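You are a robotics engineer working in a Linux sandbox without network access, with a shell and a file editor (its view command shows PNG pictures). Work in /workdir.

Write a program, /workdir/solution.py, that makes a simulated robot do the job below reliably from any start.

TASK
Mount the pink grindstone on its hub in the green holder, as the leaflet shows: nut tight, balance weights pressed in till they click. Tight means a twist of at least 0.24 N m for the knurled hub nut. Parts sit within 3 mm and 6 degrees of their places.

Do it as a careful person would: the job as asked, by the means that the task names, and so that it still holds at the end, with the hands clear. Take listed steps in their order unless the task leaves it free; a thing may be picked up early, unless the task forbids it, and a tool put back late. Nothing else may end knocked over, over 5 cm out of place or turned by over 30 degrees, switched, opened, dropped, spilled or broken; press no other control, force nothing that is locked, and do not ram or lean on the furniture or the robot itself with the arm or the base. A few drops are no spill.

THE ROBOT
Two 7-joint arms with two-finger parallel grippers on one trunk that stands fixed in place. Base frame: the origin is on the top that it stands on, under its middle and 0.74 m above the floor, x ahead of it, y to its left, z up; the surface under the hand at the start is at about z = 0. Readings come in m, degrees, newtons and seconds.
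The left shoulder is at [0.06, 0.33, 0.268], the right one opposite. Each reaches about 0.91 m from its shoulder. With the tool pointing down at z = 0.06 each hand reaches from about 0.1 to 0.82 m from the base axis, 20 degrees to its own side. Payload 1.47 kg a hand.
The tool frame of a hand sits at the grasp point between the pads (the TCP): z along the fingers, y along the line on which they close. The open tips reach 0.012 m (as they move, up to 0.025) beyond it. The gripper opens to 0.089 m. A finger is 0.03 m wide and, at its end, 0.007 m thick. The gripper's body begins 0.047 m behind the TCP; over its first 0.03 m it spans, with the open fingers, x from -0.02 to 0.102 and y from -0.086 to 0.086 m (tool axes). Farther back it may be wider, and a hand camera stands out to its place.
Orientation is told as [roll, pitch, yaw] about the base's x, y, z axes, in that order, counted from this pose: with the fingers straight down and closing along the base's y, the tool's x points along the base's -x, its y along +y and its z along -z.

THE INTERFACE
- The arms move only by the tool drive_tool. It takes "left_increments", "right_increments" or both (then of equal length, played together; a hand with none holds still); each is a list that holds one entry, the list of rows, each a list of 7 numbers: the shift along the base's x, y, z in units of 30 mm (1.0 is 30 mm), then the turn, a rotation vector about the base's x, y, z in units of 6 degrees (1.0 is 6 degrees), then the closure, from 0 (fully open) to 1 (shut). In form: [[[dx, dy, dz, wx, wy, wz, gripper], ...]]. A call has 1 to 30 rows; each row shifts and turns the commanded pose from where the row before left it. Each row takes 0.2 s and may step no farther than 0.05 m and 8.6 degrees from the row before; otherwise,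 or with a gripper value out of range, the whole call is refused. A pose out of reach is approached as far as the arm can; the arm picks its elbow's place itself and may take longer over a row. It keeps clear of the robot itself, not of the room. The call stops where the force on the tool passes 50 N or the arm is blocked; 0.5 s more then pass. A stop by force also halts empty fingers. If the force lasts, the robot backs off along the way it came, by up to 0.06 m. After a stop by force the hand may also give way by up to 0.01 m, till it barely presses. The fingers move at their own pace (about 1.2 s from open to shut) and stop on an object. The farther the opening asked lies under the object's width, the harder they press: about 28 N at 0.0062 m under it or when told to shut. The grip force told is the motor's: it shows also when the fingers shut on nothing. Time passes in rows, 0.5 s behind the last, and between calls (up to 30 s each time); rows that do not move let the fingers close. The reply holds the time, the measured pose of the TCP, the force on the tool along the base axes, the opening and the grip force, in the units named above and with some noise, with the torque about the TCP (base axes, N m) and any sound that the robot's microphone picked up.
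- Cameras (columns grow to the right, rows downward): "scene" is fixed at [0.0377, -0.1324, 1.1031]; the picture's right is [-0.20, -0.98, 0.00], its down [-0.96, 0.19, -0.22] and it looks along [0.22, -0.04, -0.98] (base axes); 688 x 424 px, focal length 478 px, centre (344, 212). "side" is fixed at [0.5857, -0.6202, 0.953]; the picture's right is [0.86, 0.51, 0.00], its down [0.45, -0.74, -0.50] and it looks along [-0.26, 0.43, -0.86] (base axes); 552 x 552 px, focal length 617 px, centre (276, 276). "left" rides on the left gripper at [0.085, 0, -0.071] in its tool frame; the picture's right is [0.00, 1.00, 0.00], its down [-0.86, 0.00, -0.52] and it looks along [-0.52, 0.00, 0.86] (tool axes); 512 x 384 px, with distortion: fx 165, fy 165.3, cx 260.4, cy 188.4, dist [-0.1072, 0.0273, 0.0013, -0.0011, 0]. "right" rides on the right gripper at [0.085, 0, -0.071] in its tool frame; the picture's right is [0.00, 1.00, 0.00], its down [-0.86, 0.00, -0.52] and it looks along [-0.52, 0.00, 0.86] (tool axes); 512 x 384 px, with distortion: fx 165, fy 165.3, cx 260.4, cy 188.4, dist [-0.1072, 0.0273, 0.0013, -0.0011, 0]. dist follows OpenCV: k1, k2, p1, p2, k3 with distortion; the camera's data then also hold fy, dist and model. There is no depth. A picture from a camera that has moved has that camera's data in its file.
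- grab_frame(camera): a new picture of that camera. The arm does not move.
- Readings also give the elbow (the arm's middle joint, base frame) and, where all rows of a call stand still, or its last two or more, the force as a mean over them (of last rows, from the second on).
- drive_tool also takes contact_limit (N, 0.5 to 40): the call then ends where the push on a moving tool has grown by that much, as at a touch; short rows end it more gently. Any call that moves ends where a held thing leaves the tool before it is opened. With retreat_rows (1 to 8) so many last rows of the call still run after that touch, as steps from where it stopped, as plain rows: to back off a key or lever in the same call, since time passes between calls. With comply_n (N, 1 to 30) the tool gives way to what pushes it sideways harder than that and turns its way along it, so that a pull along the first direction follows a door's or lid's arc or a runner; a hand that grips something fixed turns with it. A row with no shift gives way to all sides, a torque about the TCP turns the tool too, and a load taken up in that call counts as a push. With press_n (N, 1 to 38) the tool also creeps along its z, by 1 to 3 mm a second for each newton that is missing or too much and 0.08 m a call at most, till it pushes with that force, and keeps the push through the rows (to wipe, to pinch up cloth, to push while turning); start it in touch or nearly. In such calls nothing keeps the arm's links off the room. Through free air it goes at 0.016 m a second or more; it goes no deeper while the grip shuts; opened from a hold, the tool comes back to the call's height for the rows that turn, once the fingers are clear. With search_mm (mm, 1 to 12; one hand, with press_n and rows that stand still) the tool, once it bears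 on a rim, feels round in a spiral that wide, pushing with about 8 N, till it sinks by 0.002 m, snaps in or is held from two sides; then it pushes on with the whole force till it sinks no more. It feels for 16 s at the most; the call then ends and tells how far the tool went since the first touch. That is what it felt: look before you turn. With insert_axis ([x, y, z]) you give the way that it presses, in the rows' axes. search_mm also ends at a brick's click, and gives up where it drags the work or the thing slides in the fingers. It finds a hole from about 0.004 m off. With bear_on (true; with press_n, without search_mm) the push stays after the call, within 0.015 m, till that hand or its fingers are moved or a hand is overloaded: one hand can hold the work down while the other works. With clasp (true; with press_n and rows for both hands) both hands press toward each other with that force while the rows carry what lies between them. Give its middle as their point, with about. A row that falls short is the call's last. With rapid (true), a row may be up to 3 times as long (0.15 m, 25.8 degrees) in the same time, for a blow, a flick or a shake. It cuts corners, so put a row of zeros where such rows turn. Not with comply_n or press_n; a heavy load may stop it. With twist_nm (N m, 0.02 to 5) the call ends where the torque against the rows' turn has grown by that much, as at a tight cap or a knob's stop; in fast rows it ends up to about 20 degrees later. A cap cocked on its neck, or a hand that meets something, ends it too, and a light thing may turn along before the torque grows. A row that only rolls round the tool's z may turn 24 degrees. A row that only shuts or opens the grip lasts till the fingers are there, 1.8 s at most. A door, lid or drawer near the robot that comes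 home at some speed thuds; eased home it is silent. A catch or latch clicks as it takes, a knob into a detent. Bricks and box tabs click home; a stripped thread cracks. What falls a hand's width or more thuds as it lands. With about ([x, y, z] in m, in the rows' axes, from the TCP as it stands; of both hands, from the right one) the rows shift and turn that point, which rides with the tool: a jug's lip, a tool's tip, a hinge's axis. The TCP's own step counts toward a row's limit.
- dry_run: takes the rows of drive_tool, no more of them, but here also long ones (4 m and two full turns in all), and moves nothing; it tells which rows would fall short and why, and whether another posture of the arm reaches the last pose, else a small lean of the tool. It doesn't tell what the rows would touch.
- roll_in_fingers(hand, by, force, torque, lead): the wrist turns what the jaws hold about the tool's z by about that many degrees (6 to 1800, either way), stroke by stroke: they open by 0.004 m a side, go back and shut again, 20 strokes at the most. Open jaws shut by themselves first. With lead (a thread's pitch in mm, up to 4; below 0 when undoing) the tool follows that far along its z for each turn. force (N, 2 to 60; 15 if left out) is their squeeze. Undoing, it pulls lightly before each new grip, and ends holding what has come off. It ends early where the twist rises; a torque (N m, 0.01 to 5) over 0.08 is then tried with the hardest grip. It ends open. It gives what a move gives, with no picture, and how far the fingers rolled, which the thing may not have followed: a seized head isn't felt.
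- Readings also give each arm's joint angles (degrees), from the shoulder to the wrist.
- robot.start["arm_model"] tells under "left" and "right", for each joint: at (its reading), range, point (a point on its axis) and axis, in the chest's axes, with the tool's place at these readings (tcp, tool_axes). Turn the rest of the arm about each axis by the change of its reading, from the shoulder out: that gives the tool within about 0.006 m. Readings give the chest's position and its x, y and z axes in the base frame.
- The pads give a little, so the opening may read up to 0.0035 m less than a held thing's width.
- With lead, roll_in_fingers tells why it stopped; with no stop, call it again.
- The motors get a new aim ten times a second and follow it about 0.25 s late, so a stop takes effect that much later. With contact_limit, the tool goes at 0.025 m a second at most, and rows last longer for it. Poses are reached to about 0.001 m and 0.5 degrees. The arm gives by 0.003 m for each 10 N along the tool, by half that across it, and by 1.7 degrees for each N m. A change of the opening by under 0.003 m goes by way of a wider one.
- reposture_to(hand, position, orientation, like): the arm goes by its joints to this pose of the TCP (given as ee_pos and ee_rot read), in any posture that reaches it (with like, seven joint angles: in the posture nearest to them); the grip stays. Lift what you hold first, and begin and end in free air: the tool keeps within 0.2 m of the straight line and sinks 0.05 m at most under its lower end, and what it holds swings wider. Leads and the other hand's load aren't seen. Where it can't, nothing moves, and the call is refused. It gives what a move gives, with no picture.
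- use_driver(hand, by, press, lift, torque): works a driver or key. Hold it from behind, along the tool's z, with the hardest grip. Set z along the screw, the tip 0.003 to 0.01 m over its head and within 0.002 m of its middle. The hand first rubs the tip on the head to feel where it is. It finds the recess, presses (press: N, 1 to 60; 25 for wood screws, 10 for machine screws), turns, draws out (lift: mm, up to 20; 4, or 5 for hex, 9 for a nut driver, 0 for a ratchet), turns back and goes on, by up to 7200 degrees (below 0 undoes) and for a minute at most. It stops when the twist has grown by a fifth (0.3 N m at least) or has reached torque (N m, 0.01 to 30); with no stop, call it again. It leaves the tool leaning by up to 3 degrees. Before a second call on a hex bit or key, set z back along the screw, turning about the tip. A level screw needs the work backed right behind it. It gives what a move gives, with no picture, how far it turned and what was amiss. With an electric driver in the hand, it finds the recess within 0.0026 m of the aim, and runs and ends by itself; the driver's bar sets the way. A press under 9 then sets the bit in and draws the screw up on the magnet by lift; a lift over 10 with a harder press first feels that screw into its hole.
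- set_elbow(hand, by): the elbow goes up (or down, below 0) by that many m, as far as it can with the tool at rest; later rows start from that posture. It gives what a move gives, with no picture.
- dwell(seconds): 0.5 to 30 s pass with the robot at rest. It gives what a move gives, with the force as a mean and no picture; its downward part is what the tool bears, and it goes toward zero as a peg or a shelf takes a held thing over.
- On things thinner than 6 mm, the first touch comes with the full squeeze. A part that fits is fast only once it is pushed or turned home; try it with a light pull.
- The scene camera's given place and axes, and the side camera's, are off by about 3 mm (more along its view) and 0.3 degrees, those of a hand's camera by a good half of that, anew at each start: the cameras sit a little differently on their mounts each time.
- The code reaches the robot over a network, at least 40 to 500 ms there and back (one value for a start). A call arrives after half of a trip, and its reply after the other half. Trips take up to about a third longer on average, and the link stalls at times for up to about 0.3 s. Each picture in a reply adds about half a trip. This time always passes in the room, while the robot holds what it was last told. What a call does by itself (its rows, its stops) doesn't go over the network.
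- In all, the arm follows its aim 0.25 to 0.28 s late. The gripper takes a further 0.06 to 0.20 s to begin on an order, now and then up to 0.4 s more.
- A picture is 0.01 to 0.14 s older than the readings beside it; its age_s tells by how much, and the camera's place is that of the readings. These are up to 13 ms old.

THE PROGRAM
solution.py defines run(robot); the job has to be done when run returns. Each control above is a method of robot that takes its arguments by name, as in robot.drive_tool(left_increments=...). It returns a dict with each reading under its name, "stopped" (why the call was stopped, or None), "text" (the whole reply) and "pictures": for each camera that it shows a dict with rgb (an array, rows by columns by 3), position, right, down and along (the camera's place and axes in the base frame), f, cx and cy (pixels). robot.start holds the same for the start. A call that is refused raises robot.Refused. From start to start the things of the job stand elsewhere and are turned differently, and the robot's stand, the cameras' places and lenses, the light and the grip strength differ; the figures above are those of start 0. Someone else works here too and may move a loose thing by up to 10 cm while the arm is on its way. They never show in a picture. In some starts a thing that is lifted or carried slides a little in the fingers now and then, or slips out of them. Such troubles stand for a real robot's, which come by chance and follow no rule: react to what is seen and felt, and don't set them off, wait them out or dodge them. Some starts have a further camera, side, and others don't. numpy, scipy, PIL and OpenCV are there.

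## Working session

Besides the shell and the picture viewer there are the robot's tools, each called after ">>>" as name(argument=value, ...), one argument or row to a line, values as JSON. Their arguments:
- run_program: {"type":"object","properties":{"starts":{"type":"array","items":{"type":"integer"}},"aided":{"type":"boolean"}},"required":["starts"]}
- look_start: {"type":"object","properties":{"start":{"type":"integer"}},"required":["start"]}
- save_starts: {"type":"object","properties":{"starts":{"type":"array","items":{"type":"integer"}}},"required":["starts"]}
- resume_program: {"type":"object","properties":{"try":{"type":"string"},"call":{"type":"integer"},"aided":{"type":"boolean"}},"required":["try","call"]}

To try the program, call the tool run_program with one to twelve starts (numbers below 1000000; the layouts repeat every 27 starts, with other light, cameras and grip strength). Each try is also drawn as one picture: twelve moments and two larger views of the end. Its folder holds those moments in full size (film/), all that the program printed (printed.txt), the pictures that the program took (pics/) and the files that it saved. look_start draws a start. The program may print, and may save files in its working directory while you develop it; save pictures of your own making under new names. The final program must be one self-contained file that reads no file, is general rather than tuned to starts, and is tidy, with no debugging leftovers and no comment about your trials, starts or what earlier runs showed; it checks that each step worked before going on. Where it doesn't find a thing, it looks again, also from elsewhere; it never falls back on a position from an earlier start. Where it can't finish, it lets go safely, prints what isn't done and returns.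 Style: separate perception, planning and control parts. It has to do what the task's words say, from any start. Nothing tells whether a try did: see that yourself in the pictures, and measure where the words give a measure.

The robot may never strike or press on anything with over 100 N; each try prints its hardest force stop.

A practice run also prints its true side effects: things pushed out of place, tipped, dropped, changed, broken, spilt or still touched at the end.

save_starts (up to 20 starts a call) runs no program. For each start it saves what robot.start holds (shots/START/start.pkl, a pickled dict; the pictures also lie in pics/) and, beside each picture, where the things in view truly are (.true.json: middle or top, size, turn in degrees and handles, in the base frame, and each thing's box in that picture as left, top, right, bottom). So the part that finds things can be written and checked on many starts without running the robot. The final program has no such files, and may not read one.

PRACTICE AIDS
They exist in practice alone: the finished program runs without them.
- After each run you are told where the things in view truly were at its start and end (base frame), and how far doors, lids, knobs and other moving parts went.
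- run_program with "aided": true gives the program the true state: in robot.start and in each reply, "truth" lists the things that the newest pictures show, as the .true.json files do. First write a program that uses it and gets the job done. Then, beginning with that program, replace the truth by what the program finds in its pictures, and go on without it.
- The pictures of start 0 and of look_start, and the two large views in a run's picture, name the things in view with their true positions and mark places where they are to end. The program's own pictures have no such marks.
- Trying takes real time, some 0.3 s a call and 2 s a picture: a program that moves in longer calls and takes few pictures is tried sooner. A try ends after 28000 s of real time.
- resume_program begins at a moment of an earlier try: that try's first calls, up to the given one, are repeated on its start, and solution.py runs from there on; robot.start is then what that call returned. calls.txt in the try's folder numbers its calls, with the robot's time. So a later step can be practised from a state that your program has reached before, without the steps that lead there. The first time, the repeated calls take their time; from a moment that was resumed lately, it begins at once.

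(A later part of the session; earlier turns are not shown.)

```bash
cd /workdir; python3 w/sm.py 018
```

```text
1 hu:l-15 | bl:r0 | st:-0.005 | bl:r15 | fl:r-15 | nu:l15 | | we:r0 (snap) | we:l0 slid2 (snap) | we:l0 (snap) |
3 hu:l-15 | bl:r0 | st:-0.005 | bl:l0 | fl:l0 slid7 | nu:l15 | | we:l0 (snap) | we:r0 (snap) | we:r0 (snap) |
4 hu:l-15 {the hub slipped out of the left hand.} search_near hu:l-15 search_near {the hub is no longer where it was seen.} hu:l-30 | bl:r0 | st:-0.005 | bl:l0 search_near !inspect search_bench {Stopped: no loose blotter is to be seen in a pose from which it can be mounted. Not don}
9 hu:l0 search_near {the hub is no longer where it was seen.} hu:l0 | bl:r0 !inspect press | st:-0.005 | bl:r0 | fl:l0 srch | nu:r0 | | we:l0 (snap) | we:l0 srch (snap) | we:l0 (snap) |
10 hu:r15 | bl:r0 | st:-0.005 | bl:r0 | fl:l0 | nu:l0 | | we:l0 (snap) | we:l0 (snap) | we:l15 (snap) |
12 hu:r-30 | bl:l0 | st:-0.005 | bl:l0 | fl:l0 | nu:l15 | | we:r0 srch (snap) | we:l0 (snap) | we:l0 srch (snap) |
13 hu:l-15 | bl:r0 | st:-0.005 | bl:l0 | fl:r0 search_near {the flange is no longer where it was seen.} fl:r0 | nu:l0 srch | | we:r0 (snap) | we:l28 (snap) | we:r15 (snap) |
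17 hu:l0 | bl:r0 REF REF feel_way REF REF REF | st:-0.005 | REF REF feel_way REF REF REF REF REF feel_way REF REF REF REF REF REF feel_way REF REF REF REF REF REF REF feel_way REF feel_way REF REF REF REF REF REF feel_way REF REF REF REF REF REF feel_way REF REF REF feel_way REF feel_way set_aside {Stopped: no hand can take up the blotter at [0.228 0.079 0.021]. Not done: second blott}
21 hu:l0 | bl:r0 !inspect press | st:-0.005 | bl:l0 search_near !inspect search_bench {Stopped: no loose blotter is to be seen in a pose from which it can be mounted. Not don}
22 hu:r15 | bl:l0 | st:-0.005 | bl:r0 | fl:l0 search_near {the flange is no longer where it was seen.} fl:r-15 srch | nu:r-15 {the nut slipped out of the right hand.} search_near search_bench {Stopped: no loose nut is to be seen in a pose from which it can be mounted. Not done: n}
24 hu:l0 !inspect hu:l0 slid4 | bl:r0 !inspect press | st:-0.005 {the stone is not firmly between the hands.} search_near !inspect search_bench {Stopped: no loose stone is to be seen in a pose from which it can be mounted. Not done:}
26 hu:l-15 | bl:r0 | st:-0.005 | bl:r0 search_near !inspect search_bench {Stopped: no loose blotter is to be seen in a pose from which it can be mounted. Not don}
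```

```bash
cd /workdir; ls; ls src w runs | head -120; wc -l src/*; python3 w/sm.py 018
```

```text
__pycache__
pics
runs
shots
solution.py
src
start0
w
runs:
003_start0
004_start10
005_start10
006_start10
007_start10
008_start10
009_start10
010_start10
011_start16
011_start3
012_start27
012_start28
012_start31
012_start33
012_start35
012_start36
012_start39
012_start44
012_start46
012_start49
012_start51
012_start53
013_start36
013_start39
013_start43
013_start53
014_start31
014_start37
015_start10
015_start3
015_start8
016_start10
017_start0
017_start10
017_start13
017_start16
017_start19
017_start20
017_start3
017_start8
018_start1
018_start10
018_start12
018_start13
018_start17
018_start21
018_start22
018_start24
018_start26
018_start3
018_start4
018_start9

src:
p1_model.py
p2_perception.py
p3_fit.py
p4_find.py
p5_planning.py
p6_control.py
p7_scout.py
p8_job.py

w:
a.png
b.png
build.sh
c.png
cal.py
collect.py
dbg.py
det.py
e1.py
e2.py
e3.py
e4.py
e5.py
e6.py
e7.py
e8.py
e9.py
ed.py
fake.py
layouts.pkl
lg.sh
lib0.py
meas.py
mont.py
off.py
plan_test.py
pr.sh
sm.py
t.py
trace.py
   299 src/p1_model.py
   237 src/p2_perception.py
   183 src/p3_fit.py
    97 src/p4_find.py
   485 src/p5_planning.py
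   250 src/p6_control.py
   146 src/p7_scout.py
   515 src/p8_job.py
  2212 total
1 hu:l-15 | bl:r0 | st:-0.005 | bl:r15 | fl:r-15 | nu:l15 | | we:r0 (snap) | we:l0 slid2 (snap) | we:l0 (snap) |
3 hu:l-15 | bl:r0 | st:-0.005 | bl:l0 | fl:l0 slid7 | nu:l15 | | we:l0 (snap) | we:r0 (snap) | we:r0 (snap) |
4 hu:l-15 {the hub slipped out of the left hand.} search_near hu:l-15 search_near {the hub is no longer where it was seen.} hu:l-30 | bl:r0 | st:-0.005 | bl:l0 search_near !inspect search_bench {Stopped: no loose blotter is to be seen in a pose from which it can be mounted. Not don}
9 hu:l0 search_near {the hub is no longer where it was seen.} hu:l0 | bl:r0 !inspect press | st:-0.005 | bl:r0 | fl:l0 srch | nu:r0 | | we:l0 (snap) | we:l0 srch (snap) | we:l0 (snap) |
10 hu:r15 | bl:r0 | st:-0.005 | bl:r0 | fl:l0 | nu:l0 | | we:l0 (snap) | we:l0 (snap) | we:l15 (snap) |
12 hu:r-30 | bl:l0 | st:-0.005 | bl:l0 | fl:l0 | nu:l15 | | we:r0 srch (snap) | we:l0 (snap) | we:l0 srch (snap) |
13 hu:l-15 | bl:r0 | st:-0.005 | bl:l0 | fl:r0 search_near {the flange is no longer where it was seen.} fl:r0 | nu:l0 srch | | we:r0 (snap) | we:l28 (snap) | we:r15 (snap) |
17 hu:l0 | bl:r0 REF REF feel_way REF REF REF | st:-0.005 | REF REF feel_way REF REF REF REF REF feel_way REF REF REF REF REF REF feel_way REF REF REF REF REF REF REF feel_way REF feel_way REF REF REF REF REF REF feel_way REF REF REF REF REF REF feel_way REF REF REF feel_way REF feel_way set_aside {Stopped: no hand can take up the blotter at [0.228 0.079 0.021]. Not done: second blott}
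21 hu:l0 | bl:r0 !inspect press | st:-0.005 | bl:l0 search_near !inspect search_bench {Stopped: no loose blotter is to be seen in a pose from which it can be mounted. Not don}
22 hu:r15 | bl:l0 | st:-0.005 | bl:r0 | fl:l0 search_near {the flange is no longer where it was seen.} fl:r-15 srch | nu:r-15 {the nut slipped out of the right hand.} search_near search_bench {Stopped: no loose nut is to be seen in a pose from which it can be mounted. Not done: n}
24 hu:l0 !inspect hu:l0 slid4 | bl:r0 !inspect press | st:-0.005 {the stone is not firmly between the hands.} search_near !inspect search_bench {Stopped: no loose stone is to be seen in a pose from which it can be mounted. Not done:}
26 hu:l-15 | bl:r0 | st:-0.005 | bl:r0 search_near !inspect search_bench {Stopped: no loose blotter is to be seen in a pose from which it can be mounted. Not don}
```

```bash
cd /workdir; cat src/p1*.py src/p2*.py
```

```text
"""Mounts a grindstone on its hub in the holder, in the order of the leaflet:
hub, blotter, stone, blotter, outer flange, nut, three balance weights.

The file has five parts: model, perception, planning, control and the job itself.
Lengths are in metres and angles in degrees, in the robot's base frame unless said otherwise.
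"""
import itertools
from dataclasses import dataclass, field, replace
from functools import partial

import cv2
import numpy as np
from scipy import ndimage
from scipy.optimize import least_squares
from scipy.spatial.distance import cdist
from scipy.spatial.transform import Rotation

# ======================================================================================
# Model: the parts, the bench and the robot
# ======================================================================================

HANDS = ("left", "right")
UP = np.array([0.0, 0.0, 1.0])
TOOL_DOWN = np.diag([-1.0, 1.0, -1.0])


class Trouble(Exception):
    """The job cannot go on; the message tells what was seen or felt."""


class Setback(Trouble):
    """A step did not work, but may be tried again."""


def unit(vectors):
    return vectors / np.maximum(np.linalg.norm(vectors, axis=-1, keepdims=True), 1e-12)


def heading(angle):
    """Level unit vector(s) at an angle from the base's x."""
    angle = np.radians(angle)
    return np.stack([np.cos(angle), np.sin(angle), np.zeros_like(angle)], axis=-1)


def azimuth(vector):
    return np.degrees(np.arctan2(vector[..., 1], vector[..., 0]))


def wrap(angle, period=360.0):
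    return (angle + period / 2) % period - period / 2


def turn(vector):
    """Rotation matrix of a rotation vector."""
    return Rotation.from_rotvec(np.array(vector, float), degrees=True).as_matrix()


def tool_rotation(pitch, yaw):
    """Tool axes with a level closing line; a positive pitch raises the hand's camera."""
    return turn(np.multiply.outer(yaw, UP)) @ turn([0, pitch, 0]) @ TOOL_DOWN


def level_gap(a, b):
    return np.linalg.norm((a - b)[..., :2], axis=-1)


def lattice(*ranges):
    """All combinations of the values given for each coordinate, one to a row."""
    return np.stack(np.meshgrid(*ranges, indexing="ij"), axis=-1).reshape(-1, len(ranges))


def spaced(low, high, step):
    return np.linspace(low, high, int(np.ceil((high - low) / step - 1e-9)) + 1)


def other(hand):
    return HANDS[1 - HANDS.index(hand)]


@dataclass(frozen=True)
class Shape:
    """A turned part: its sections as (radius, bottom, top) from the foot up, and its bore's radius."""
    sections: tuple
    bore: float = 0.0
    gripped: int = 0

    @property
    def radius(self):
        return max(section[0] for section in self.sections)

    @property
    def height(self):
        return self.sections[-1][2]

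    @property
    def grip_width(self):
        return 2 * self.sections[self.gripped][0]


SHAPES = {
    "hub": Shape(((0.0165, 0.0, 0.012), (0.029, 0.012, 0.023), (0.0125, 0.023, 0.049),
                  (0.006, 0.049, 0.069)), gripped=2),
    "blotter": Shape(((0.029, 0.0, 0.002),), bore=0.013),
    "stone": Shape(((0.075, 0.0, 0.016),), bore=0.013),
    "flange": Shape(((0.029, 0.0, 0.012),), bore=0.013),
    "nut": Shape(((0.0145, 0.0, 0.018),), bore=0.0063),
    "weight": Shape(((0.003, 0.0, 0.006), (0.006, 0.006, 0.023)), gripped=1),
}
COUNTS = {"stone": 1, "blotter": 2, "flange": 1, "hub": 1, "nut": 1, "weight": 3}
STAND_HEIGHTS = {"stone": 0.030, "blotter": 0.020}

PLATE_HALF, PLATE_TOP = 0.055, 0.010
COLLAR_HALF, COLLAR_TOP = 0.0282, 0.044
HOLE_CIRCLE = 0.022
THREAD_LEAD_MM = 1.75
STONE_WEIGHT = 6.2

# Heights of the parts' feet in the finished stack.
HUB_SEAT, LOWER_BLOTTER_SEAT, STONE_SEAT, UPPER_BLOTTER_SEAT = 0.032, 0.055, 0.057, 0.073
FLANGE_SEAT, NUT_SEAT, NUT_START, WEIGHT_SEAT = 0.0743, 0.0863, 0.096, 0.079
SPIGOT_TOP, STUD_TOP = (HUB_SEAT + section[2] for section in SHAPES["hub"].sections[2:])

LEAFLET_WIDTH, LEAFLET_LENGTH, LEAFLET_SLOPE = 0.42, 0.305, 60.5
# The bench top around the holder: towards the wall behind the leaflet, and to the left.
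BENCH_DEPTH, BENCH_WIDTH = (-0.38, 0.45), (-0.60, 0.64)


@dataclass(eq=False)
class Part:
    """Where a part is believed to be: the middle of its foot and its axis from there."""
    kind: str
    foot: np.ndarray
    axis: np.ndarray = field(default_factory=UP.copy)
    mounted: bool = False

    @property
    def shape(self):
        return SHAPES[self.kind]

    @property
    def middle(self):
        return self.foot + self.axis * self.shape.height / 2

    @property
    def lean(self):
        return np.degrees(np.arctan2(level_gap(self.axis, 0), self.axis[2]))

    @property
    def lying(self):
        return self.lean > 45

    @property
    def frame(self):
        """The least rotation that takes the base's z to the part's axis."""
        return turn(unit(np.cross(UP, self.axis)) * self.lean)

    def moved(self, rotation, shift):
        return replace(self, foot=rotation @ self.foot + shift, axis=rotation @ self.axis)

    def seen_from(self, rotation, origin):
        """The part in the axes of a tool."""
        return self.moved(rotation.T, -rotation.T @ origin)


@dataclass
class Place:
    """A spot on the bench with a direction."""
    origin: np.ndarray
    yaw: float

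    def to_base(self, points):
        return np.asarray(points, float) @ turn(self.yaw * UP).T + self.origin

    def to_local(self, points):
        return (points - self.origin) @ turn(self.yaw * UP)


def leaflet_points(across, up):
    """Points of the sheet, in the axes of a Place at the middle of its lower edge."""
    slope = np.radians(LEAFLET_SLOPE)
    return np.stack(np.broadcast_arrays(up * np.cos(slope), across, up * np.sin(slope)), axis=-1)


def spheres(points, radius):
    """Obstacles are rows of x, y, z and radius."""
    points = np.reshape(points, (-1, 3))
    return np.column_stack([points, np.broadcast_to(radius, len(points))])


FULL_OPENING = 0.0888
FINGER_HALF = 0.0155
CAMERA_IN_TOOL = np.array([0.085, 0.0, -0.071])
MAST = np.vstack([
    spheres(lattice(spaced(-0.10, 0.061, 0.02), [-0.017, 0.0, 0.017], [0.07, 0.088]), 0.016),
    spheres([0.0, 0.0, 0.025], 0.056),
    spheres(np.linspace([0.0, 0.0, 0.1], [-0.23, 0.0, 1.0], 26), 0.026)])


def tip_depth(opening):
    """How far the fingertips reach beyond the TCP."""
    return np.sqrt(0.055 ** 2 - (opening / 2 - 0.009) ** 2) - 0.03


def hand_boxes(narrow, wide):
    """Boxes (low and high corner, tool axes) that hold the hand at all openings in a range."""
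    tip = tip_depth(np.clip(0.018, narrow, wide))
    inner, outer = narrow / 2, wide / 2
    finger = np.array([
        [[-FINGER_HALF, inner, tip - 0.011], [FINGER_HALF, outer + 0.007, tip]],
        [[-FINGER_HALF, inner, tip - 0.042], [FINGER_HALF, outer + 0.014, tip - 0.011]],
        [[-0.02, inner, tip - 0.068], [0.02, outer + 0.032, tip - 0.042]],
        [[-0.02, 0.02, -0.11], [0.02, 0.055 + 0.7 * outer, tip - 0.062]]])
    mirrored = np.sort(finger * [1, -1, 1], axis=1)
    body = np.array([
        [[-0.039, -0.054, -0.15], [0.039, 0.054, -0.052]],
        [[-0.06, -0.03, -0.125], [-0.03, 0.03, -0.08]],
        [[0.03, -0.022, -0.11], [0.113, 0.022, -0.062]],
        [[-0.046, -0.046, -0.25], [0.046, 0.046, -0.15]]])
    return np.concatenate([finger, mirrored, body])


class Chain:
    """Kinematics of one arm; all methods work on many postures at once."""

    def __init__(self, start, hand):
        model = start["arm_model"][hand]
        axes, chest = np.array(start["chest axes"]), np.array(start["chest position"])
        self.reference = np.array(model["at"])
        self.limits = np.array(model["range"]).T
        self.points = np.array(model["point"]) @ axes + chest
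        self.axes = unit(np.array(model["axis"]) @ axes)
        self.tcp = np.array(model["tcp"]) @ axes + chest
        self.tool = (np.array(model["tool_axes"]) @ axes).T
        self.shoulder = self.points[0]
        self.column = spheres(np.linspace(self.shoulder * [1, 1, 0], self.shoulder, 9),
                              [0.066, 0.056, 0.056, 0.056, 0.056, 0.056, 0.06, 0.075, 0.09])

    def forward(self, joints):
        """TCP, tool axes, and a point and the axis of each joint."""
        angles = np.atleast_2d(joints) - self.reference
        rotation, shift = np.tile(np.eye(3), (len(angles), 1, 1)), np.zeros((len(angles), 3))
        points, axes = [], []
        for point, axis, angle in zip(self.points, self.axes, angles.T):
            points.append(rotation @ point + shift)
            axes.append(rotation @ axis)
            rotation = rotation @ turn(np.outer(angle, axis))
            shift = points[-1] - rotation @ point
        return (rotation @ self.tcp + shift, rotation @ self.tool,
                np.stack(points, axis=1), np.stack(axes, axis=1))

    def links(self, joints):
        """Spheres along the upper arm, the forearm and the wrist."""
        points = self.forward(joints)[2]
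        spans = ((1, 3, [0.08] * 5), (3, 5, [0.08, 0.075, 0.065, 0.06, 0.06, 0.07]), (5, 6, [0.07, 0.05]))
        rows = []
        for first, last, radii in spans:
            for step, radius in enumerate(radii, 1):
                centre = points[:, first] + (points[:, last] - points[:, first]) * step / len(radii)
                rows.append(spheres(centre, radius))
        return np.stack(rows, axis=1)

    def seed(self, positions, rotations):
        """Elbow-up postures that face the poses."""
        joints = np.tile([0.0, 0.0, 0.0, 110.0, 0.0, 70.0, 0.0], (len(positions), 1))
        wrists = positions - 0.25 * rotations[:, :, 2]
        joints[:, 0] = azimuth(wrists - self.shoulder) * np.sign(self.axes[0, 2])
        _, tool, _, axes = self.forward(joints)
        yaw = wrap(azimuth(rotations[:, :, 1]) - azimuth(tool[:, :, 1]))
        joints[:, 6] = yaw * np.sign(axes[:, 6, 2])
        return joints

    def solve(self, positions, rotations, joints):
        """Postures near the given ones that reach the poses, and the strain of each (inf: none)."""
        joints, mobility = joints.copy(), np.array([1.0, 1.0, 0.4, 1.0, 1.0, 1.0, 1.0])
        unsolved = np.arange(len(joints))
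        for _ in range(30):
            tcp, tool, points, axes = self.forward(joints[unsolved])
            twist = Rotation.from_matrix(rotations[unsolved] @ tool.transpose(0, 2, 1)).as_rotvec()
            error = np.hstack([positions[unsolved] - tcp, 0.3 * twist])
            rates = np.concatenate([np.cross(axes, tcp[:, None] - points), 0.3 * axes], axis=2)
            rates *= mobility[:, None]
            normal = rates.transpose(0, 2, 1) @ rates + 2e-4 * np.eye(6)
            step = np.degrees(rates @ np.linalg.solve(normal, error[..., None]))[..., 0] * mobility
            step /= np.maximum(1.0, np.abs(step).max(axis=1, keepdims=True) / 20)
            joints[unsolved] = np.clip(joints[unsolved] + step, self.limits[0] + 3, self.limits[1] - 3)
            unsolved = unsolved[np.linalg.norm(error, axis=1) > 3e-4]
            if not len(unsolved):
                break
        strain = self.strain(joints)
        strain[unsolved] = np.inf
        return joints, strain

    def strain(self, joints):
        """About 0 for an easy posture; 1 and more near a joint's end, twisted or stretched out."""
        room = np.minimum(joints - self.limits[0], self.limits[1] - joints)
        cramped = np.clip(1 - room / [30, 15, 30, 12, 30, 20, 30], 0, None) ** 2
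        twisted = (joints[:, 2] / 70) ** 2 + (joints[:, 4] / 110) ** 2
        stretched = np.clip((55 - joints[:, 3]) / 15, 0, None) ** 2
        return 2.5 * cramped.sum(axis=1) + twisted + stretched


# ======================================================================================
# Perception: from pictures to the places of things
# ======================================================================================

CAMERA_AXES = ("right", "down", "along")


class View:
    """A picture with its camera, and with the robot's links and the parts that may hide things in it.

    Colours are divided by that of the bench, which takes out the light and the camera's cast.
    """
    CONTRASTS = np.array([[0.33, 0.33, 0.33], [2.0, -2.0, 0.0], [1.0, 1.0, -2.0]]).T

    def __init__(self, camera, picture, links, hands, bench_colour=None):
        self.camera, self.links, self.hands = camera, links, hands
        self.screens = []
        left, _, right = np.linalg.svd([picture[axis] for axis in CAMERA_AXES])
        self.given_axes, self.given_origin = left @ right, np.array(picture["position"], float)
        self.axes, self.origin = self.given_axes, self.given_origin
        self.focal = np.array([picture["f"], picture.get("fy", picture["f"])])
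        self.centre = np.array([picture["cx"], picture["cy"]]) - 0.5
        self.distortion = picture.get("dist", np.zeros(5))
        self.colour = cv2.GaussianBlur(np.asarray(picture["rgb"], np.float32), (0, 0), 0.6)
        self.bench_colour = self.measure_bench() if bench_colour is None else bench_colour
        self.colour /= self.bench_colour

    def measure_bench(self):
        bench = lattice(spaced(0.1, 0.5, 0.02), spaced(-0.45, 0.25, 0.02), [0.0])
        bench = bench[self.sees(bench)]
        colours = self.sample(self.project(bench)) if len(bench) > 50 else self.colour.reshape(-1, 3)
        levels = colours.sum(axis=1, keepdims=True) + 1
        return np.median(colours / levels, axis=0) * np.median(levels)

    def remount(self, error):
        """Allows for a camera that sits shifted and turned on its mount (camera's axes)."""
        self.origin = self.given_origin + error[:3] @ self.given_axes
        self.axes = turn(error[3:]).T @ self.given_axes

    def project(self, points):
        local = (points - self.origin) @ self.axes.T
        x, y = np.moveaxis(np.clip(local[..., :2] / np.maximum(local[..., 2:], 1e-6), -4, 4), -1, 0)
        k1, k2, p1, p2, k3 = self.distortion
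        r2 = x * x + y * y
        radial = 1 + r2 * (k1 + r2 * (k2 + r2 * k3))
        bent = np.stack([x * radial + 2 * p1 * x * y + p2 * (r2 + 2 * x * x),
                         y * radial + 2 * p2 * x * y + p1 * (r2 + 2 * y * y)], axis=-1)
        return bent * self.focal + self.centre

    def sample(self, pixels):
        table = pixels.reshape(-1, pixels.shape[-2], 2).astype(np.float32)
        colours = cv2.remap(self.colour, table, None, cv2.INTER_LINEAR, borderMode=cv2.BORDER_REPLICATE)
        return colours.reshape(pixels.shape[:-1] + (3,))

    def contrast(self, pixels, directions):
        """The change of colour over one pixel along each direction."""
        change = self.sample(pixels + 0.75 * directions) - self.sample(pixels - 0.75 * directions)
        return np.linalg.norm(change @ self.CONTRASTS, axis=-1) / 1.5

    def pixel_size(self, points):
        return np.linalg.norm(points - self.origin, axis=-1) / self.focal[0]

    def sees(self, points):
        """Which points lie in the picture with no part of the robot before them."""
        pixels = self.project(points)
        seen = np.all((pixels > 2) & (pixels < np.array(self.colour.shape[1::-1]) - 3), axis=1)
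        rays = points - self.origin
        centres = self.links[:, :3] - self.origin
        along = unit(rays) @ centres.T
        nearest = np.clip(along, 0, np.linalg.norm(rays, axis=1, keepdims=True))
        gaps = (centres ** 2).sum(axis=1) - 2 * nearest * along + nearest ** 2
        seen &= np.all(gaps > self.links[:, 3] ** 2, axis=1)
        for position, rotation, boxes in self.hands:
            corners = boxes - (self.origin - position) @ rotation
            corners = corners[np.any(corners[:, 0] * corners[:, 1] > 0, axis=1)]
            local = (rays @ rotation + 1e-12)[:, None]
            first, second = corners[:, 0] / local, corners[:, 1] / local
            enter, leave = np.minimum(first, second).max(axis=2), np.maximum(first, second).min(axis=2)
            seen &= ~np.any((enter < leave) & (enter > 0) & (enter < 1), axis=1)
        return seen


def ramp(values, zero, one):
    return np.clip((values - zero) / (one - zero), 0, 1)


MATERIALS = {
    "green": lambda light, red, yellow: ramp(red, -0.05, -0.14) * ramp(yellow, -0.25, -0.1),
    "pink": lambda light, red, yellow: ramp(red, 0.06, 0.16) * ramp(yellow - 0.6 * red, 0.04, -0.03),
    "blue": lambda light, red, yellow: ramp(yellow, -0.25, -0.45) * ramp(red, -0.08, -0.16),
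    "brass": lambda light, red, yellow: ramp(yellow, 0.2, 0.42) * ramp(red, -0.1, -0.02),
    "wood": lambda light, red, yellow: ramp(red, 0.03, 0.07) * ramp(yellow - 0.6 * red, 0.0, 0.04),
    "grey": lambda light, red, yellow: ramp(yellow, -0.025, -0.09) * ramp(red, -0.2, -0.12),
    "dark": lambda light, red, yellow: ramp(light, -0.15, -0.7) * ramp(yellow, 0.02, -0.05),
    "black": lambda light, red, yellow: ramp(light, -0.7, -1.2),
}


def likeness(colours, material):
    """How much each colour looks like a material, from 0 to 1."""
    red, green, blue = np.moveaxis(np.log((colours + 0.1) / 1.1), -1, 0)
    return MATERIALS[material]((red + green + blue) / 3, red - green, (red + green) / 2 - blue)


def ring(inner, outer):
    points = lattice(*[spaced(-outer, outer, 0.001)] * 2)
    radii = np.linalg.norm(points, axis=1)
    return points[(radii >= inner) & (radii <= outer)]


def oblong(half_x, half_y, band=1.0):
    """Points of a rectangle, or of a band along the inside of its edge."""
    points = lattice(spaced(-half_x, half_x, 0.002), spaced(-half_y, half_y, 0.002))
    return points[np.any(np.abs(points) >= [half_x - band, half_y - band], axis=1)]


def leaflet_pattern():
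    pattern = [("grey", 0.0, oblong(0.01, 0.2) - [0.015, 0], -0.25)]
    across = spaced(-LEAFLET_WIDTH / 2 - 0.04, LEAFLET_WIDTH / 2 + 0.04, 0.002)
    inward = LEAFLET_WIDTH / 2 - np.abs(across)
    for up, share in ((0.012, 0.3), (0.08, 0.2), (0.17, 0.25), (0.26, 0.25)):
        points = leaflet_points(across, up)
        for chosen, weight in ((inward > 0, 0.5), ((inward > 0) & (inward < 0.04), 0.5), (inward < 0, -0.6)):
            pattern.append(("grey", points[0, 2], points[chosen, :2], share * weight))
    return pattern


# What each thing looks like from above: material, height, where, and how much that counts.
PATTERNS = {
    "holder": [("green", PLATE_TOP, oblong(0.054, 0.054, 0.014), 1.0),
               ("green", PLATE_TOP, oblong(0.07, 0.07, 0.014), -1.0)],
    "leaflet": leaflet_pattern(),
    "crate": [("black", 0.1, oblong(0.1, 0.15), 0.5), ("black", 0.02, oblong(0.09, 0.14), 0.5),
              ("black", 0.0, oblong(0.13, 0.18, 0.025), -0.2)],
    "block": [("wood", 0.014, oblong(0.0625, 0.017), 1.0), ("pink", 0.046, oblong(0.0625, 0.017), 0.25),
              ("wood", 0.014, oblong(0.0765, 0.031, 0.01), -0.7)],
    "board": [("wood", 0.008, oblong(0.08, 0.03), 1.0), ("blue", 0.022, oblong(0.08, 0.03), 1.0),
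              ("wood", 0.008, oblong(0.095, 0.045, 0.01), -0.7)],
    "stone": [("pink", 0.016, ring(0.055, 0.074), 1.0), ("pink", 0.016, ring(0.077, 0.095), -0.8)],
    "blotter": [("blue", 0.002, ring(0.014, 0.028), 1.0), ("blue", 0.002, ring(0.0, 0.011), -0.4),
                ("blue", 0.002, ring(0.031, 0.04), -0.8)],
    "flange": [("dark", 0.012, ring(0.014, 0.028), 1.0), ("dark", 0.012, ring(0.033, 0.042), -1.0),
               ("grey", 0.004, ring(0.0, 0.008), -0.3), ("grey", 0.012, ring(0.014, 0.028), 0.3)],
    "hub": [("grey", 0.023, ring(0.014, 0.028), 0.8), ("grey", 0.023, ring(0.0, 0.01), 0.2),
            ("grey", 0.023, ring(0.033, 0.042), -1.0)],
    "nut": [("grey", 0.019, ring(0.007, 0.0145), 1.0), ("grey", 0.019, ring(0.019, 0.028), -1.5)],
    "weight": [("brass", 0.021, ring(0.0, 0.005), 0.5), ("brass", 0.011, ring(0.0, 0.005), 0.5),
               ("brass", 0.015, ring(0.016, 0.022), -1.0)],
    "lying weight": [("brass", 0.007, ring(0.0, 0.007), 1.0), ("brass", 0.007, ring(0.016, 0.022), -1.0)],
}


class Chart:
    """Pictures laid over each other on level planes, to look for patterns in."""
    COARSE = 4

    def __init__(self, views, low, high, step):
        self.views, self.step = views, step
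        cells = np.ceil((np.asarray(high) - low)[:2] / step / self.COARSE).astype(int)
        self.size = tuple(cells * self.COARSE)
        self.points = self.grid(low, self.size, step)
        self.coarse_points = self.grid(low, cells, step * self.COARSE)
        self.trusts, self.layers = {}, {}

    @staticmethod
    def grid(low, size, step):
        x, y = (low[i] + (np.arange(size[i]) + 0.5) * step for i in range(2))
        return lattice(x, y, [0.0]).reshape(*size, 3)

    def enlarge(self, coarse):
        return cv2.resize(coarse.astype(np.float32), self.size[::-1], interpolation=cv2.INTER_LINEAR)

    def trust(self, height):
        """How much each picture counts at each point: most where it is fine and looks steeply down."""
        height = round(height / 0.05) * 0.05 + 0.01
        if height not in self.trusts:
            points = self.coarse_points.reshape(-1, 3) + height * UP
            trusts = [view.sees(points) * ramp(unit(view.origin - points)[:, 2], 0.15, 0.8)
                      / (1 + (view.pixel_size(points) / 0.002) ** 3) for view in self.views]
            self.trusts[height] = [self.enlarge(t.reshape(self.coarse_points.shape[:2])) for t in trusts]
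        return self.trusts[height]

    def layer(self, material, height):
        if (material, height) not in self.layers:
            total, trusts = np.zeros(self.size, np.float32), self.trust(height)
            for view, trust in zip(self.views, trusts):
                pixels = self.enlarge(view.project(self.coarse_points + height * UP))
                total += trust * likeness(view.sample(pixels), material)
            self.layers[material, height] = total / np.maximum(sum(trusts), 0.05)
        return self.layers[material, height]

    def match(self, name, yaw=0.0, lift=0.0):
        """How well a pattern fits at each point."""
        score = np.zeros(self.size, np.float32)
        for material, height, points, weight in PATTERNS[name]:
            cells = np.rint(points @ turn(yaw * UP)[:2, :2].T / self.step).astype(int)
            half = np.abs(cells).max()
            kernel = np.zeros((2 * half + 1,) * 2, np.float32)
            np.add.at(kernel, tuple((cells + half).T), weight / len(cells))
            score += cv2.filter2D(self.layer(material, height + lift), -1, kernel, borderType=cv2.BORDER_CONSTANT)
        return score

    def best_place(self, name, yaws, allowed=True):
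        """The place where a pattern fits best, and how well."""
        best, best_score = None, -np.inf
        for yaw in yaws:
            score = np.where(allowed, self.match(name, yaw), -1)
            if score.max() > best_score:
                best, best_score = Place(self.points.reshape(-1, 3)[score.argmax()], float(yaw)), score.max()
        return best, best_score

    def peaks(self, score, least, count):
        """The best points of a score, each with its value."""
        tops = (score >= least) & (score == ndimage.maximum_filter(score, int(0.024 / self.step) | 1))
        order = np.argsort(-score[tops])[:count]
        return list(zip(self.points[tops][order], score[tops][order]))


def find_holder(views):
    chart = Chart(views, (0.0, -0.6), (0.75, 0.5), 0.003)
    place, score = chart.best_place("holder", np.arange(0, 90, 5))
    return place if score > 0.4 else None


def find_leaflet(views, holder):
    """The leaflet faces one of the holder's sides, from beyond it."""
    chart = Chart(views, holder.origin - 0.6, holder.origin + 0.6, 0.006)
    found = []
    for yaw in holder.yaw + np.arange(0, 360, 90):
        if heading(yaw) @ holder.origin > 0:
            local = Place(holder.origin, yaw).to_local(chart.points)
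            behind = (local[..., 0] > 0.08) & (local[..., 0] < 0.35) & (np.abs(local[..., 1]) < 0.35)
            found.append(chart.best_place("leaflet", yaw + np.arange(-21, 22, 3), behind))
    place, score = max(found, key=lambda entry: entry[1])
    return place if score > 0.3 else None
```

```bash
cd /workdir; cat src/p3*.py src/p4*.py
```

```text
def pierced(shape, points, eye, nearest):
    """Which lines from points to the eye (part's axes) run through the part, from `nearest` of the way on."""
    rays = eye - points + 1e-12
    closest = -(points * rays)[:, :2].sum(axis=1) / (rays[:, :2] ** 2).sum(axis=1)
    hit = np.zeros(len(points), bool)
    for radius, bottom, top in shape.sections:
        ends = np.sort([(z - points[:, 2]) / rays[:, 2] for z in (bottom + 1e-5, top - 1e-5)], axis=0)
        first, last = np.clip(ends, nearest, 1)
        radii = [level_gap(points + rays * way[:, None], 0) for way in (first, last, np.clip(closest, first, last))]
        hit |= (last > first) & (radii[2] < radius - 1e-4) & (np.maximum(*radii[:2]) > shape.bore + 1e-4)
    return hit


def in_sight(view, points, kind):
    """Which points of a part are hidden neither by the robot nor by parts of another kind."""
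    seen = view.sees(points)
    for part in view.screens:
        if part.kind != kind:
            local = (np.vstack([points, view.origin]) - part.foot) @ part.frame
            seen &= ~pierced(part.shape, local[:-1], local[-1], 0.0)
    return seen


def outline(view, part):
    """The part's edges that a view shows, in the part's axes: points and the edges' directions.

    Only steel parts show clear edges within their silhouette.
    """
    shape, frame = part.shape, part.frame
    eye = (view.origin - part.foot) @ frame
    round_sections = shape.sections[1:] if part.kind == "hub" else shape.sections
    points, directions = [], []
    for radius, bottom, top in round_sections + (((shape.bore, 0.0, shape.height),) if shape.bore else ()):
        around = heading(np.linspace(0, 360, int(np.clip(radius * 2500, 20, 90)), endpoint=False))
        for height in (bottom, top):
            points.append(around * radius + height * UP)
            directions.append(np.cross(UP, around) * (-1 if radius == shape.bore else 1) * np.sign(eye[2] - height))
        if level_gap(eye, 0) > radius != shape.bore:
            heights = spaced(bottom, top, 0.002 / max(level_gap(unit(eye), 0), 0.1))[1:-1]
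            for side in (-1, 1):
                bearing = azimuth(eye) + side * np.degrees(np.arccos(radius / level_gap(eye, 0)))
                points.append(heading(bearing) * radius + np.outer(heights, UP))
                directions.append(np.tile(side * UP, (len(heights), 1)))
    points, directions = np.vstack(points), np.vstack(directions)
    shown = ~pierced(shape, points, eye, 0.0 if part.kind in ("hub", "nut") else -1.0)
    shown &= in_sight(view, points @ frame.T + part.foot, part.kind)
    return points[shown], directions[shown]


def edge_pixels(view, points, directions):
    """Where edges lie in the picture, and their normals there."""
    pixels = view.project(points)
    along = unit(view.project(points + 1e-4 * directions) - pixels)
    return pixels, along[:, ::-1] * [-1, 1]


def edge_support(view, pixels, normals):
    """How clearly the picture shows an edge with that normal at each pixel, from 0 to 1."""
    excess = np.maximum(view.contrast(pixels, normals) - view.contrast(pixels, normals[:, ::-1] * [-1, 1]), 0)
    return excess / (excess + 0.05 * (view.sample(pixels).mean(axis=-1) + 0.2))


def seek_edges(view, points, directions, reach):
    """For each model edge, the picture's edge within `reach` pixels: where, normal and weight."""
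    pixels, normals = edge_pixels(view, points, directions)
    offsets = np.arange(-reach - 0.25, reach + 0.3, 0.25)
    profile = view.contrast(pixels[:, None] + offsets[:, None] * normals[:, None], normals[:, None])
    profile = ndimage.gaussian_filter1d(profile, 1.0, axis=1, mode="nearest")
    before, middle, after = profile[:, :-2], profile[:, 1:-1], profile[:, 2:]
    merit = middle * (middle >= before) * (middle > after) * np.exp(-0.5 * (offsets[1:-1] / reach) ** 2)
    best = np.arange(len(pixels)), merit.argmax(axis=1)
    bend = np.maximum(2 * middle[best] - before[best] - after[best], 1e-9)
    offset = offsets[1:-1][best[1]] + 0.125 * np.clip((after[best] - before[best]) / bend, -1, 1)
    found = pixels + offset[:, None] * normals
    return found, normals, edge_support(view, found, normals) * (merit[best] > 0)


def seek_outline(view, points, directions, reach):
    """As seek_edges, but all the edges shift together, which is surer from afar."""
    pixels, normals = edge_pixels(view, points, directions)
    shifts = lattice(*[spaced(-reach, reach, 0.75)] * 2)
    support = edge_support(view, pixels + shifts[:, None], normals).mean(axis=1)
    return pixels + shifts[support.argmax()], normals, np.full(len(pixels), 0.1)


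FINE_STAGES = ((seek_edges, 2.0), (seek_edges, 1.25))


def settle(model, spreads, stages):
    """Parameters near zero with which the edges of model(parameters) lie on those of the pictures."""
    spreads = np.append(spreads, 0.5)
    scaled = np.zeros(len(spreads))
    for seek, reach in stages:
        targets = [seek(*edges, reach) for edges in model((scaled * spreads)[:-1])]

        def misses(trial):
            *parameters, swell = trial * spreads
            rows = [(((view.project(points) - found) * normals).sum(axis=1) + swell) * weights
                    for (view, points, _), (found, normals, weights) in zip(model(np.array(parameters)), targets)]
            return np.concatenate(rows + [0.3 * trial * targets[0][2].max()])

        scaled = least_squares(misses, scaled, loss="cauchy", f_scale=0.3, max_nfev=12).x
    return (scaled * spreads)[:-1]


def fit_part(views, guesses, slides, reach, pivots=()):
    """The pose near one of the guesses whose edges the pictures show best, and how well.

    The part may shift along `slides` (by `reach` along the first two) and turn about `pivots`.
    """
    slides, pivots = np.array(slides), np.reshape(pivots, (-1, 3))
    step = min(view.pixel_size(guesses[0].middle) for view in views)
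    shifts = lattice(*[spaced(-reach, reach, step)] * 2) @ slides[:2]

    def edges(part):
        found = [(view, *outline(view, part)) for view in views]
        return [(view, points @ part.frame.T + part.foot, directions @ part.frame.T)
                for view, points, directions in found if len(points) >= 8]

    def support(part, offsets):
        rows = [edge_support(view, view.project(points + offsets[:, None]), edge_pixels(view, points, directions)[1])
                for view, points, directions in edges(part)]
        return np.hstack(rows).mean(axis=1) if rows else np.zeros(len(offsets))

    scores = np.array([support(guess, shifts) for guess in guesses])
    if not scores.any():
        return guesses[0], 0.0
    guess, shift = np.unravel_index(scores.argmax(), scores.shape)
    start = guesses[guess].moved(np.eye(3), shifts[shift])
    shown = edges(start)

    def motion(parameters):
        rotation = turn(parameters[len(slides):] @ pivots)
        return rotation, start.middle - rotation @ start.middle + parameters[:len(slides)] @ slides

    def model(parameters):
        rotation, offset = motion(parameters)
        return [(view, points @ rotation.T + offset, directions @ rotation.T) for view, points, directions in shown]

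    part = start.moved(*motion(settle(model, [0.003] * len(slides) + [8.0] * len(pivots), FINE_STAGES)))
    return part, float(support(part, np.zeros((1, 3)))[0])


def holder_edges(view, holder):
    """The plate's silhouette and the collar's upper edge, in the holder's axes."""
    eye = holder.to_local(view.origin)
    points, directions = [], []
    for outward in heading(np.arange(0.0, 360.0, 90.0)):
        along = np.cross(UP, outward)
        for half, height in ((PLATE_HALF, PLATE_TOP * (eye @ outward < PLATE_HALF)), (COLLAR_HALF, COLLAR_TOP)):
            points.append(half * (outward + np.outer(np.linspace(-0.8, 0.8, 14), along)) + height * UP)
            directions.append(np.tile(along, (14, 1)))
    points, directions = np.vstack(points), np.vstack(directions)
    shown = view.sees(holder.to_base(points)) & ~pierced(Shape(((0.034, 0.0, COLLAR_TOP),)), points, eye, 0.0)
    return points[shown], directions[shown]


def calibrate(views, holder):
    """The holder's exact place and each hand camera's mounting error, from pictures of the holder."""
    near = [view for view in views if view.camera in HANDS and view.pixel_size(holder.origin) < 0.0022]
    shown = [entry for entry in ((view, *holder_edges(view, holder)) for view in near) if len(entry[1]) > 40]
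    if {view.camera for view, _, _ in shown} != set(HANDS):
        raise Trouble("the hands' cameras do not show the holder")

    def unpack(parameters):
        place = Place(holder.origin + [*parameters[:2], 0], holder.yaw + parameters[2])
        return place, dict(zip(HANDS, parameters[3:].reshape(2, 6)))

    def model(parameters):
        place, errors = unpack(parameters)
        for view, _, _ in shown:
            view.remount(errors[view.camera])
        return [(view, place.to_base(points), place.to_base(directions) - place.origin)
                for view, points, directions in shown]

    stages = ((seek_outline, 10.0), (seek_edges, 3.0), (seek_outline, 4.0)) + FINE_STAGES
    parameters = settle(model, [0.01, 0.01, 5.0] + 2 * ([0.002, 0.002, 0.003] + [0.2] * 3), stages)
    support = [edge_support(edges[0], *edge_pixels(*edges)).mean() for edges in model(parameters)]
    if np.median(support) < 0.5:
        raise Trouble("the holder's edges do not fit the pictures")
    return unpack(parameters)


LEVEL = np.eye(3)[:2]
LEAST_SUPPORT = {"stone": 0.45, "blotter": 0.5, "flange": 0.42, "hub": 0.33, "nut": 0.4, "weight": 0.45}


def best_views(views, point):
    """The hand cameras' views that show a point best."""
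    shown = [view for view in views
             if view.camera in HANDS and view.sees(point[None])[0] and unit(view.origin - point)[2] > 0.45]
    return sorted(shown, key=lambda view: view.pixel_size(point) / unit(view.origin - point)[2])[:3]


def lying_poses(kind, point, step):
    """A part on its side at a point, in directions that lie a step apart."""
    shape = SHAPES[kind]
    return [Part(kind, point + shape.radius * UP - 0.55 * shape.height * axis, axis)
            for axis in heading(np.arange(0.0, 360.0, step))]


def resting_poses(kind, point):
    """The ways in which a part may rest at a point."""
    return [Part(kind, point)] + (lying_poses(kind, point, 15.0) if kind == "weight" else [])


def fit_resting(views, poses, reach):
    """The pose, near the given ones and on their level, that the pictures show; and how clearly."""
    views = best_views(views, poses[0].middle)
    return fit_part(views, poses, LEVEL, reach, [UP]) if views else (poses[0], 0.0)


def find_parts(chart, kind, height, allowed):
    """The parts of a kind that rest at a height, each after a measure of how sure that is."""
    score = chart.match(kind, lift=height)
    if kind == "weight":
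        score = np.maximum(score, chart.match("lying weight", lift=height))
    found = []
    for point, value in chart.peaks(np.where(allowed, score, -1), 0.2, COUNTS[kind] + 3):
        part, support = fit_resting(chart.views, resting_poses(kind, point + height * UP), 0.009)
        if support > LEAST_SUPPORT[kind]:
            found.append((support + 0.3 * value, part))
    return found


def find_fixtures(bench, views):
    chart = Chart(views, *bench.bounds(), 0.003)
    allowed, any_yaw = bench.covers(chart.points, 0.06), np.arange(0.0, 180.0, 6.0)
    yaws = {"crate": bench.holder.yaw + np.array([0, 90]), "block": any_yaw, "board": any_yaw}
    found = {name: chart.best_place(name, yaws[name], allowed) for name in yaws}
    return {name: place for name, (place, score) in found.items() if score > 0.3}


def find_loose_parts(bench, views, low, high):
    """The parts that the views show within a rectangle, as many as are still to be mounted."""
    chart = Chart(views, low, high, 0.002)
    allowed, parts = bench.open_at(chart.points), []
    for kind in COUNTS:
        wanted = len(parts) + bench.unmounted(kind)
        found = [entry for height, level in bench.levels(kind, chart.points) if wanted > len(parts)
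                 for entry in find_parts(chart, kind, height, allowed & level)]
        for _, part in sorted(found, key=lambda entry: -entry[0]):
            if len(parts) < wanted and all(level_gap(part.middle, known.middle) > 0.011 for known in parts):
                parts.append(part)
                allowed &= level_gap(chart.points, part.middle) > min(part.shape.radius + 0.004, 0.045)
    return parts


def fit_held(views, part, closing):
    """A part between fingers that close along the given line, after it may have slid down in them."""
    slides = [UP, 0.15 * closing]
    _, unmoved = fit_part(views, [part], 0.2 * np.array(slides), 0.004)
    slid, support = fit_part(views, [part.moved(np.eye(3), -0.006 * UP)], slides, 0.007)
    return (slid, support) if support > unmoved + 0.05 else (part, unmoved)


def fit_stacked(views, kind, origin, heights):
    """The pose of a part that is on or near the holder's axis, with its foot at one of the heights."""
    guesses = [Part(kind, origin + height * UP) for height in heights]
    if kind == "blotter":
        guesses += [Part(kind, origin + (SPIGOT_TOP - sunk) * UP, turn(lean * pivot) @ UP)
                    for lean, sunk in ((18, 0.004), (18, 0.012), (40, 0.004)) for pivot in heading(YAWS[::2])]
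    return fit_part(views, guesses, np.eye(3), 0.008, LEVEL)


def find_holes(views, flange):
    """The middles of the flange's three holes, and how clearly they show."""
    angles, around = np.arange(0.0, 120.0, 0.5), heading(np.arange(0.0, 360.0, 20.0))
    middles = flange.foot + flange.shape.height * UP + HOLE_CIRCLE * heading(angles[:, None] + [0, 120, 240])
    points = middles[:, :, None] + np.vstack([0.003 * around, 0.0038 * around])
    directions = np.broadcast_to(np.cross(UP, np.tile(around, (2, 1))), points.shape).reshape(-1, 3)
    points, total, count = points.reshape(-1, 3), 0.0, 1.0
    for view in views:
        seen = in_sight(view, points, "flange").reshape(len(angles), -1)
        total += (seen * edge_support(view, *edge_pixels(view, points, directions)).reshape(seen.shape)).sum(axis=1)
        count += seen.sum(axis=1)
    support = ndimage.gaussian_filter1d(total / count, 3, mode="wrap")
    return middles[support.argmax()], support.max() - np.median(support)
```

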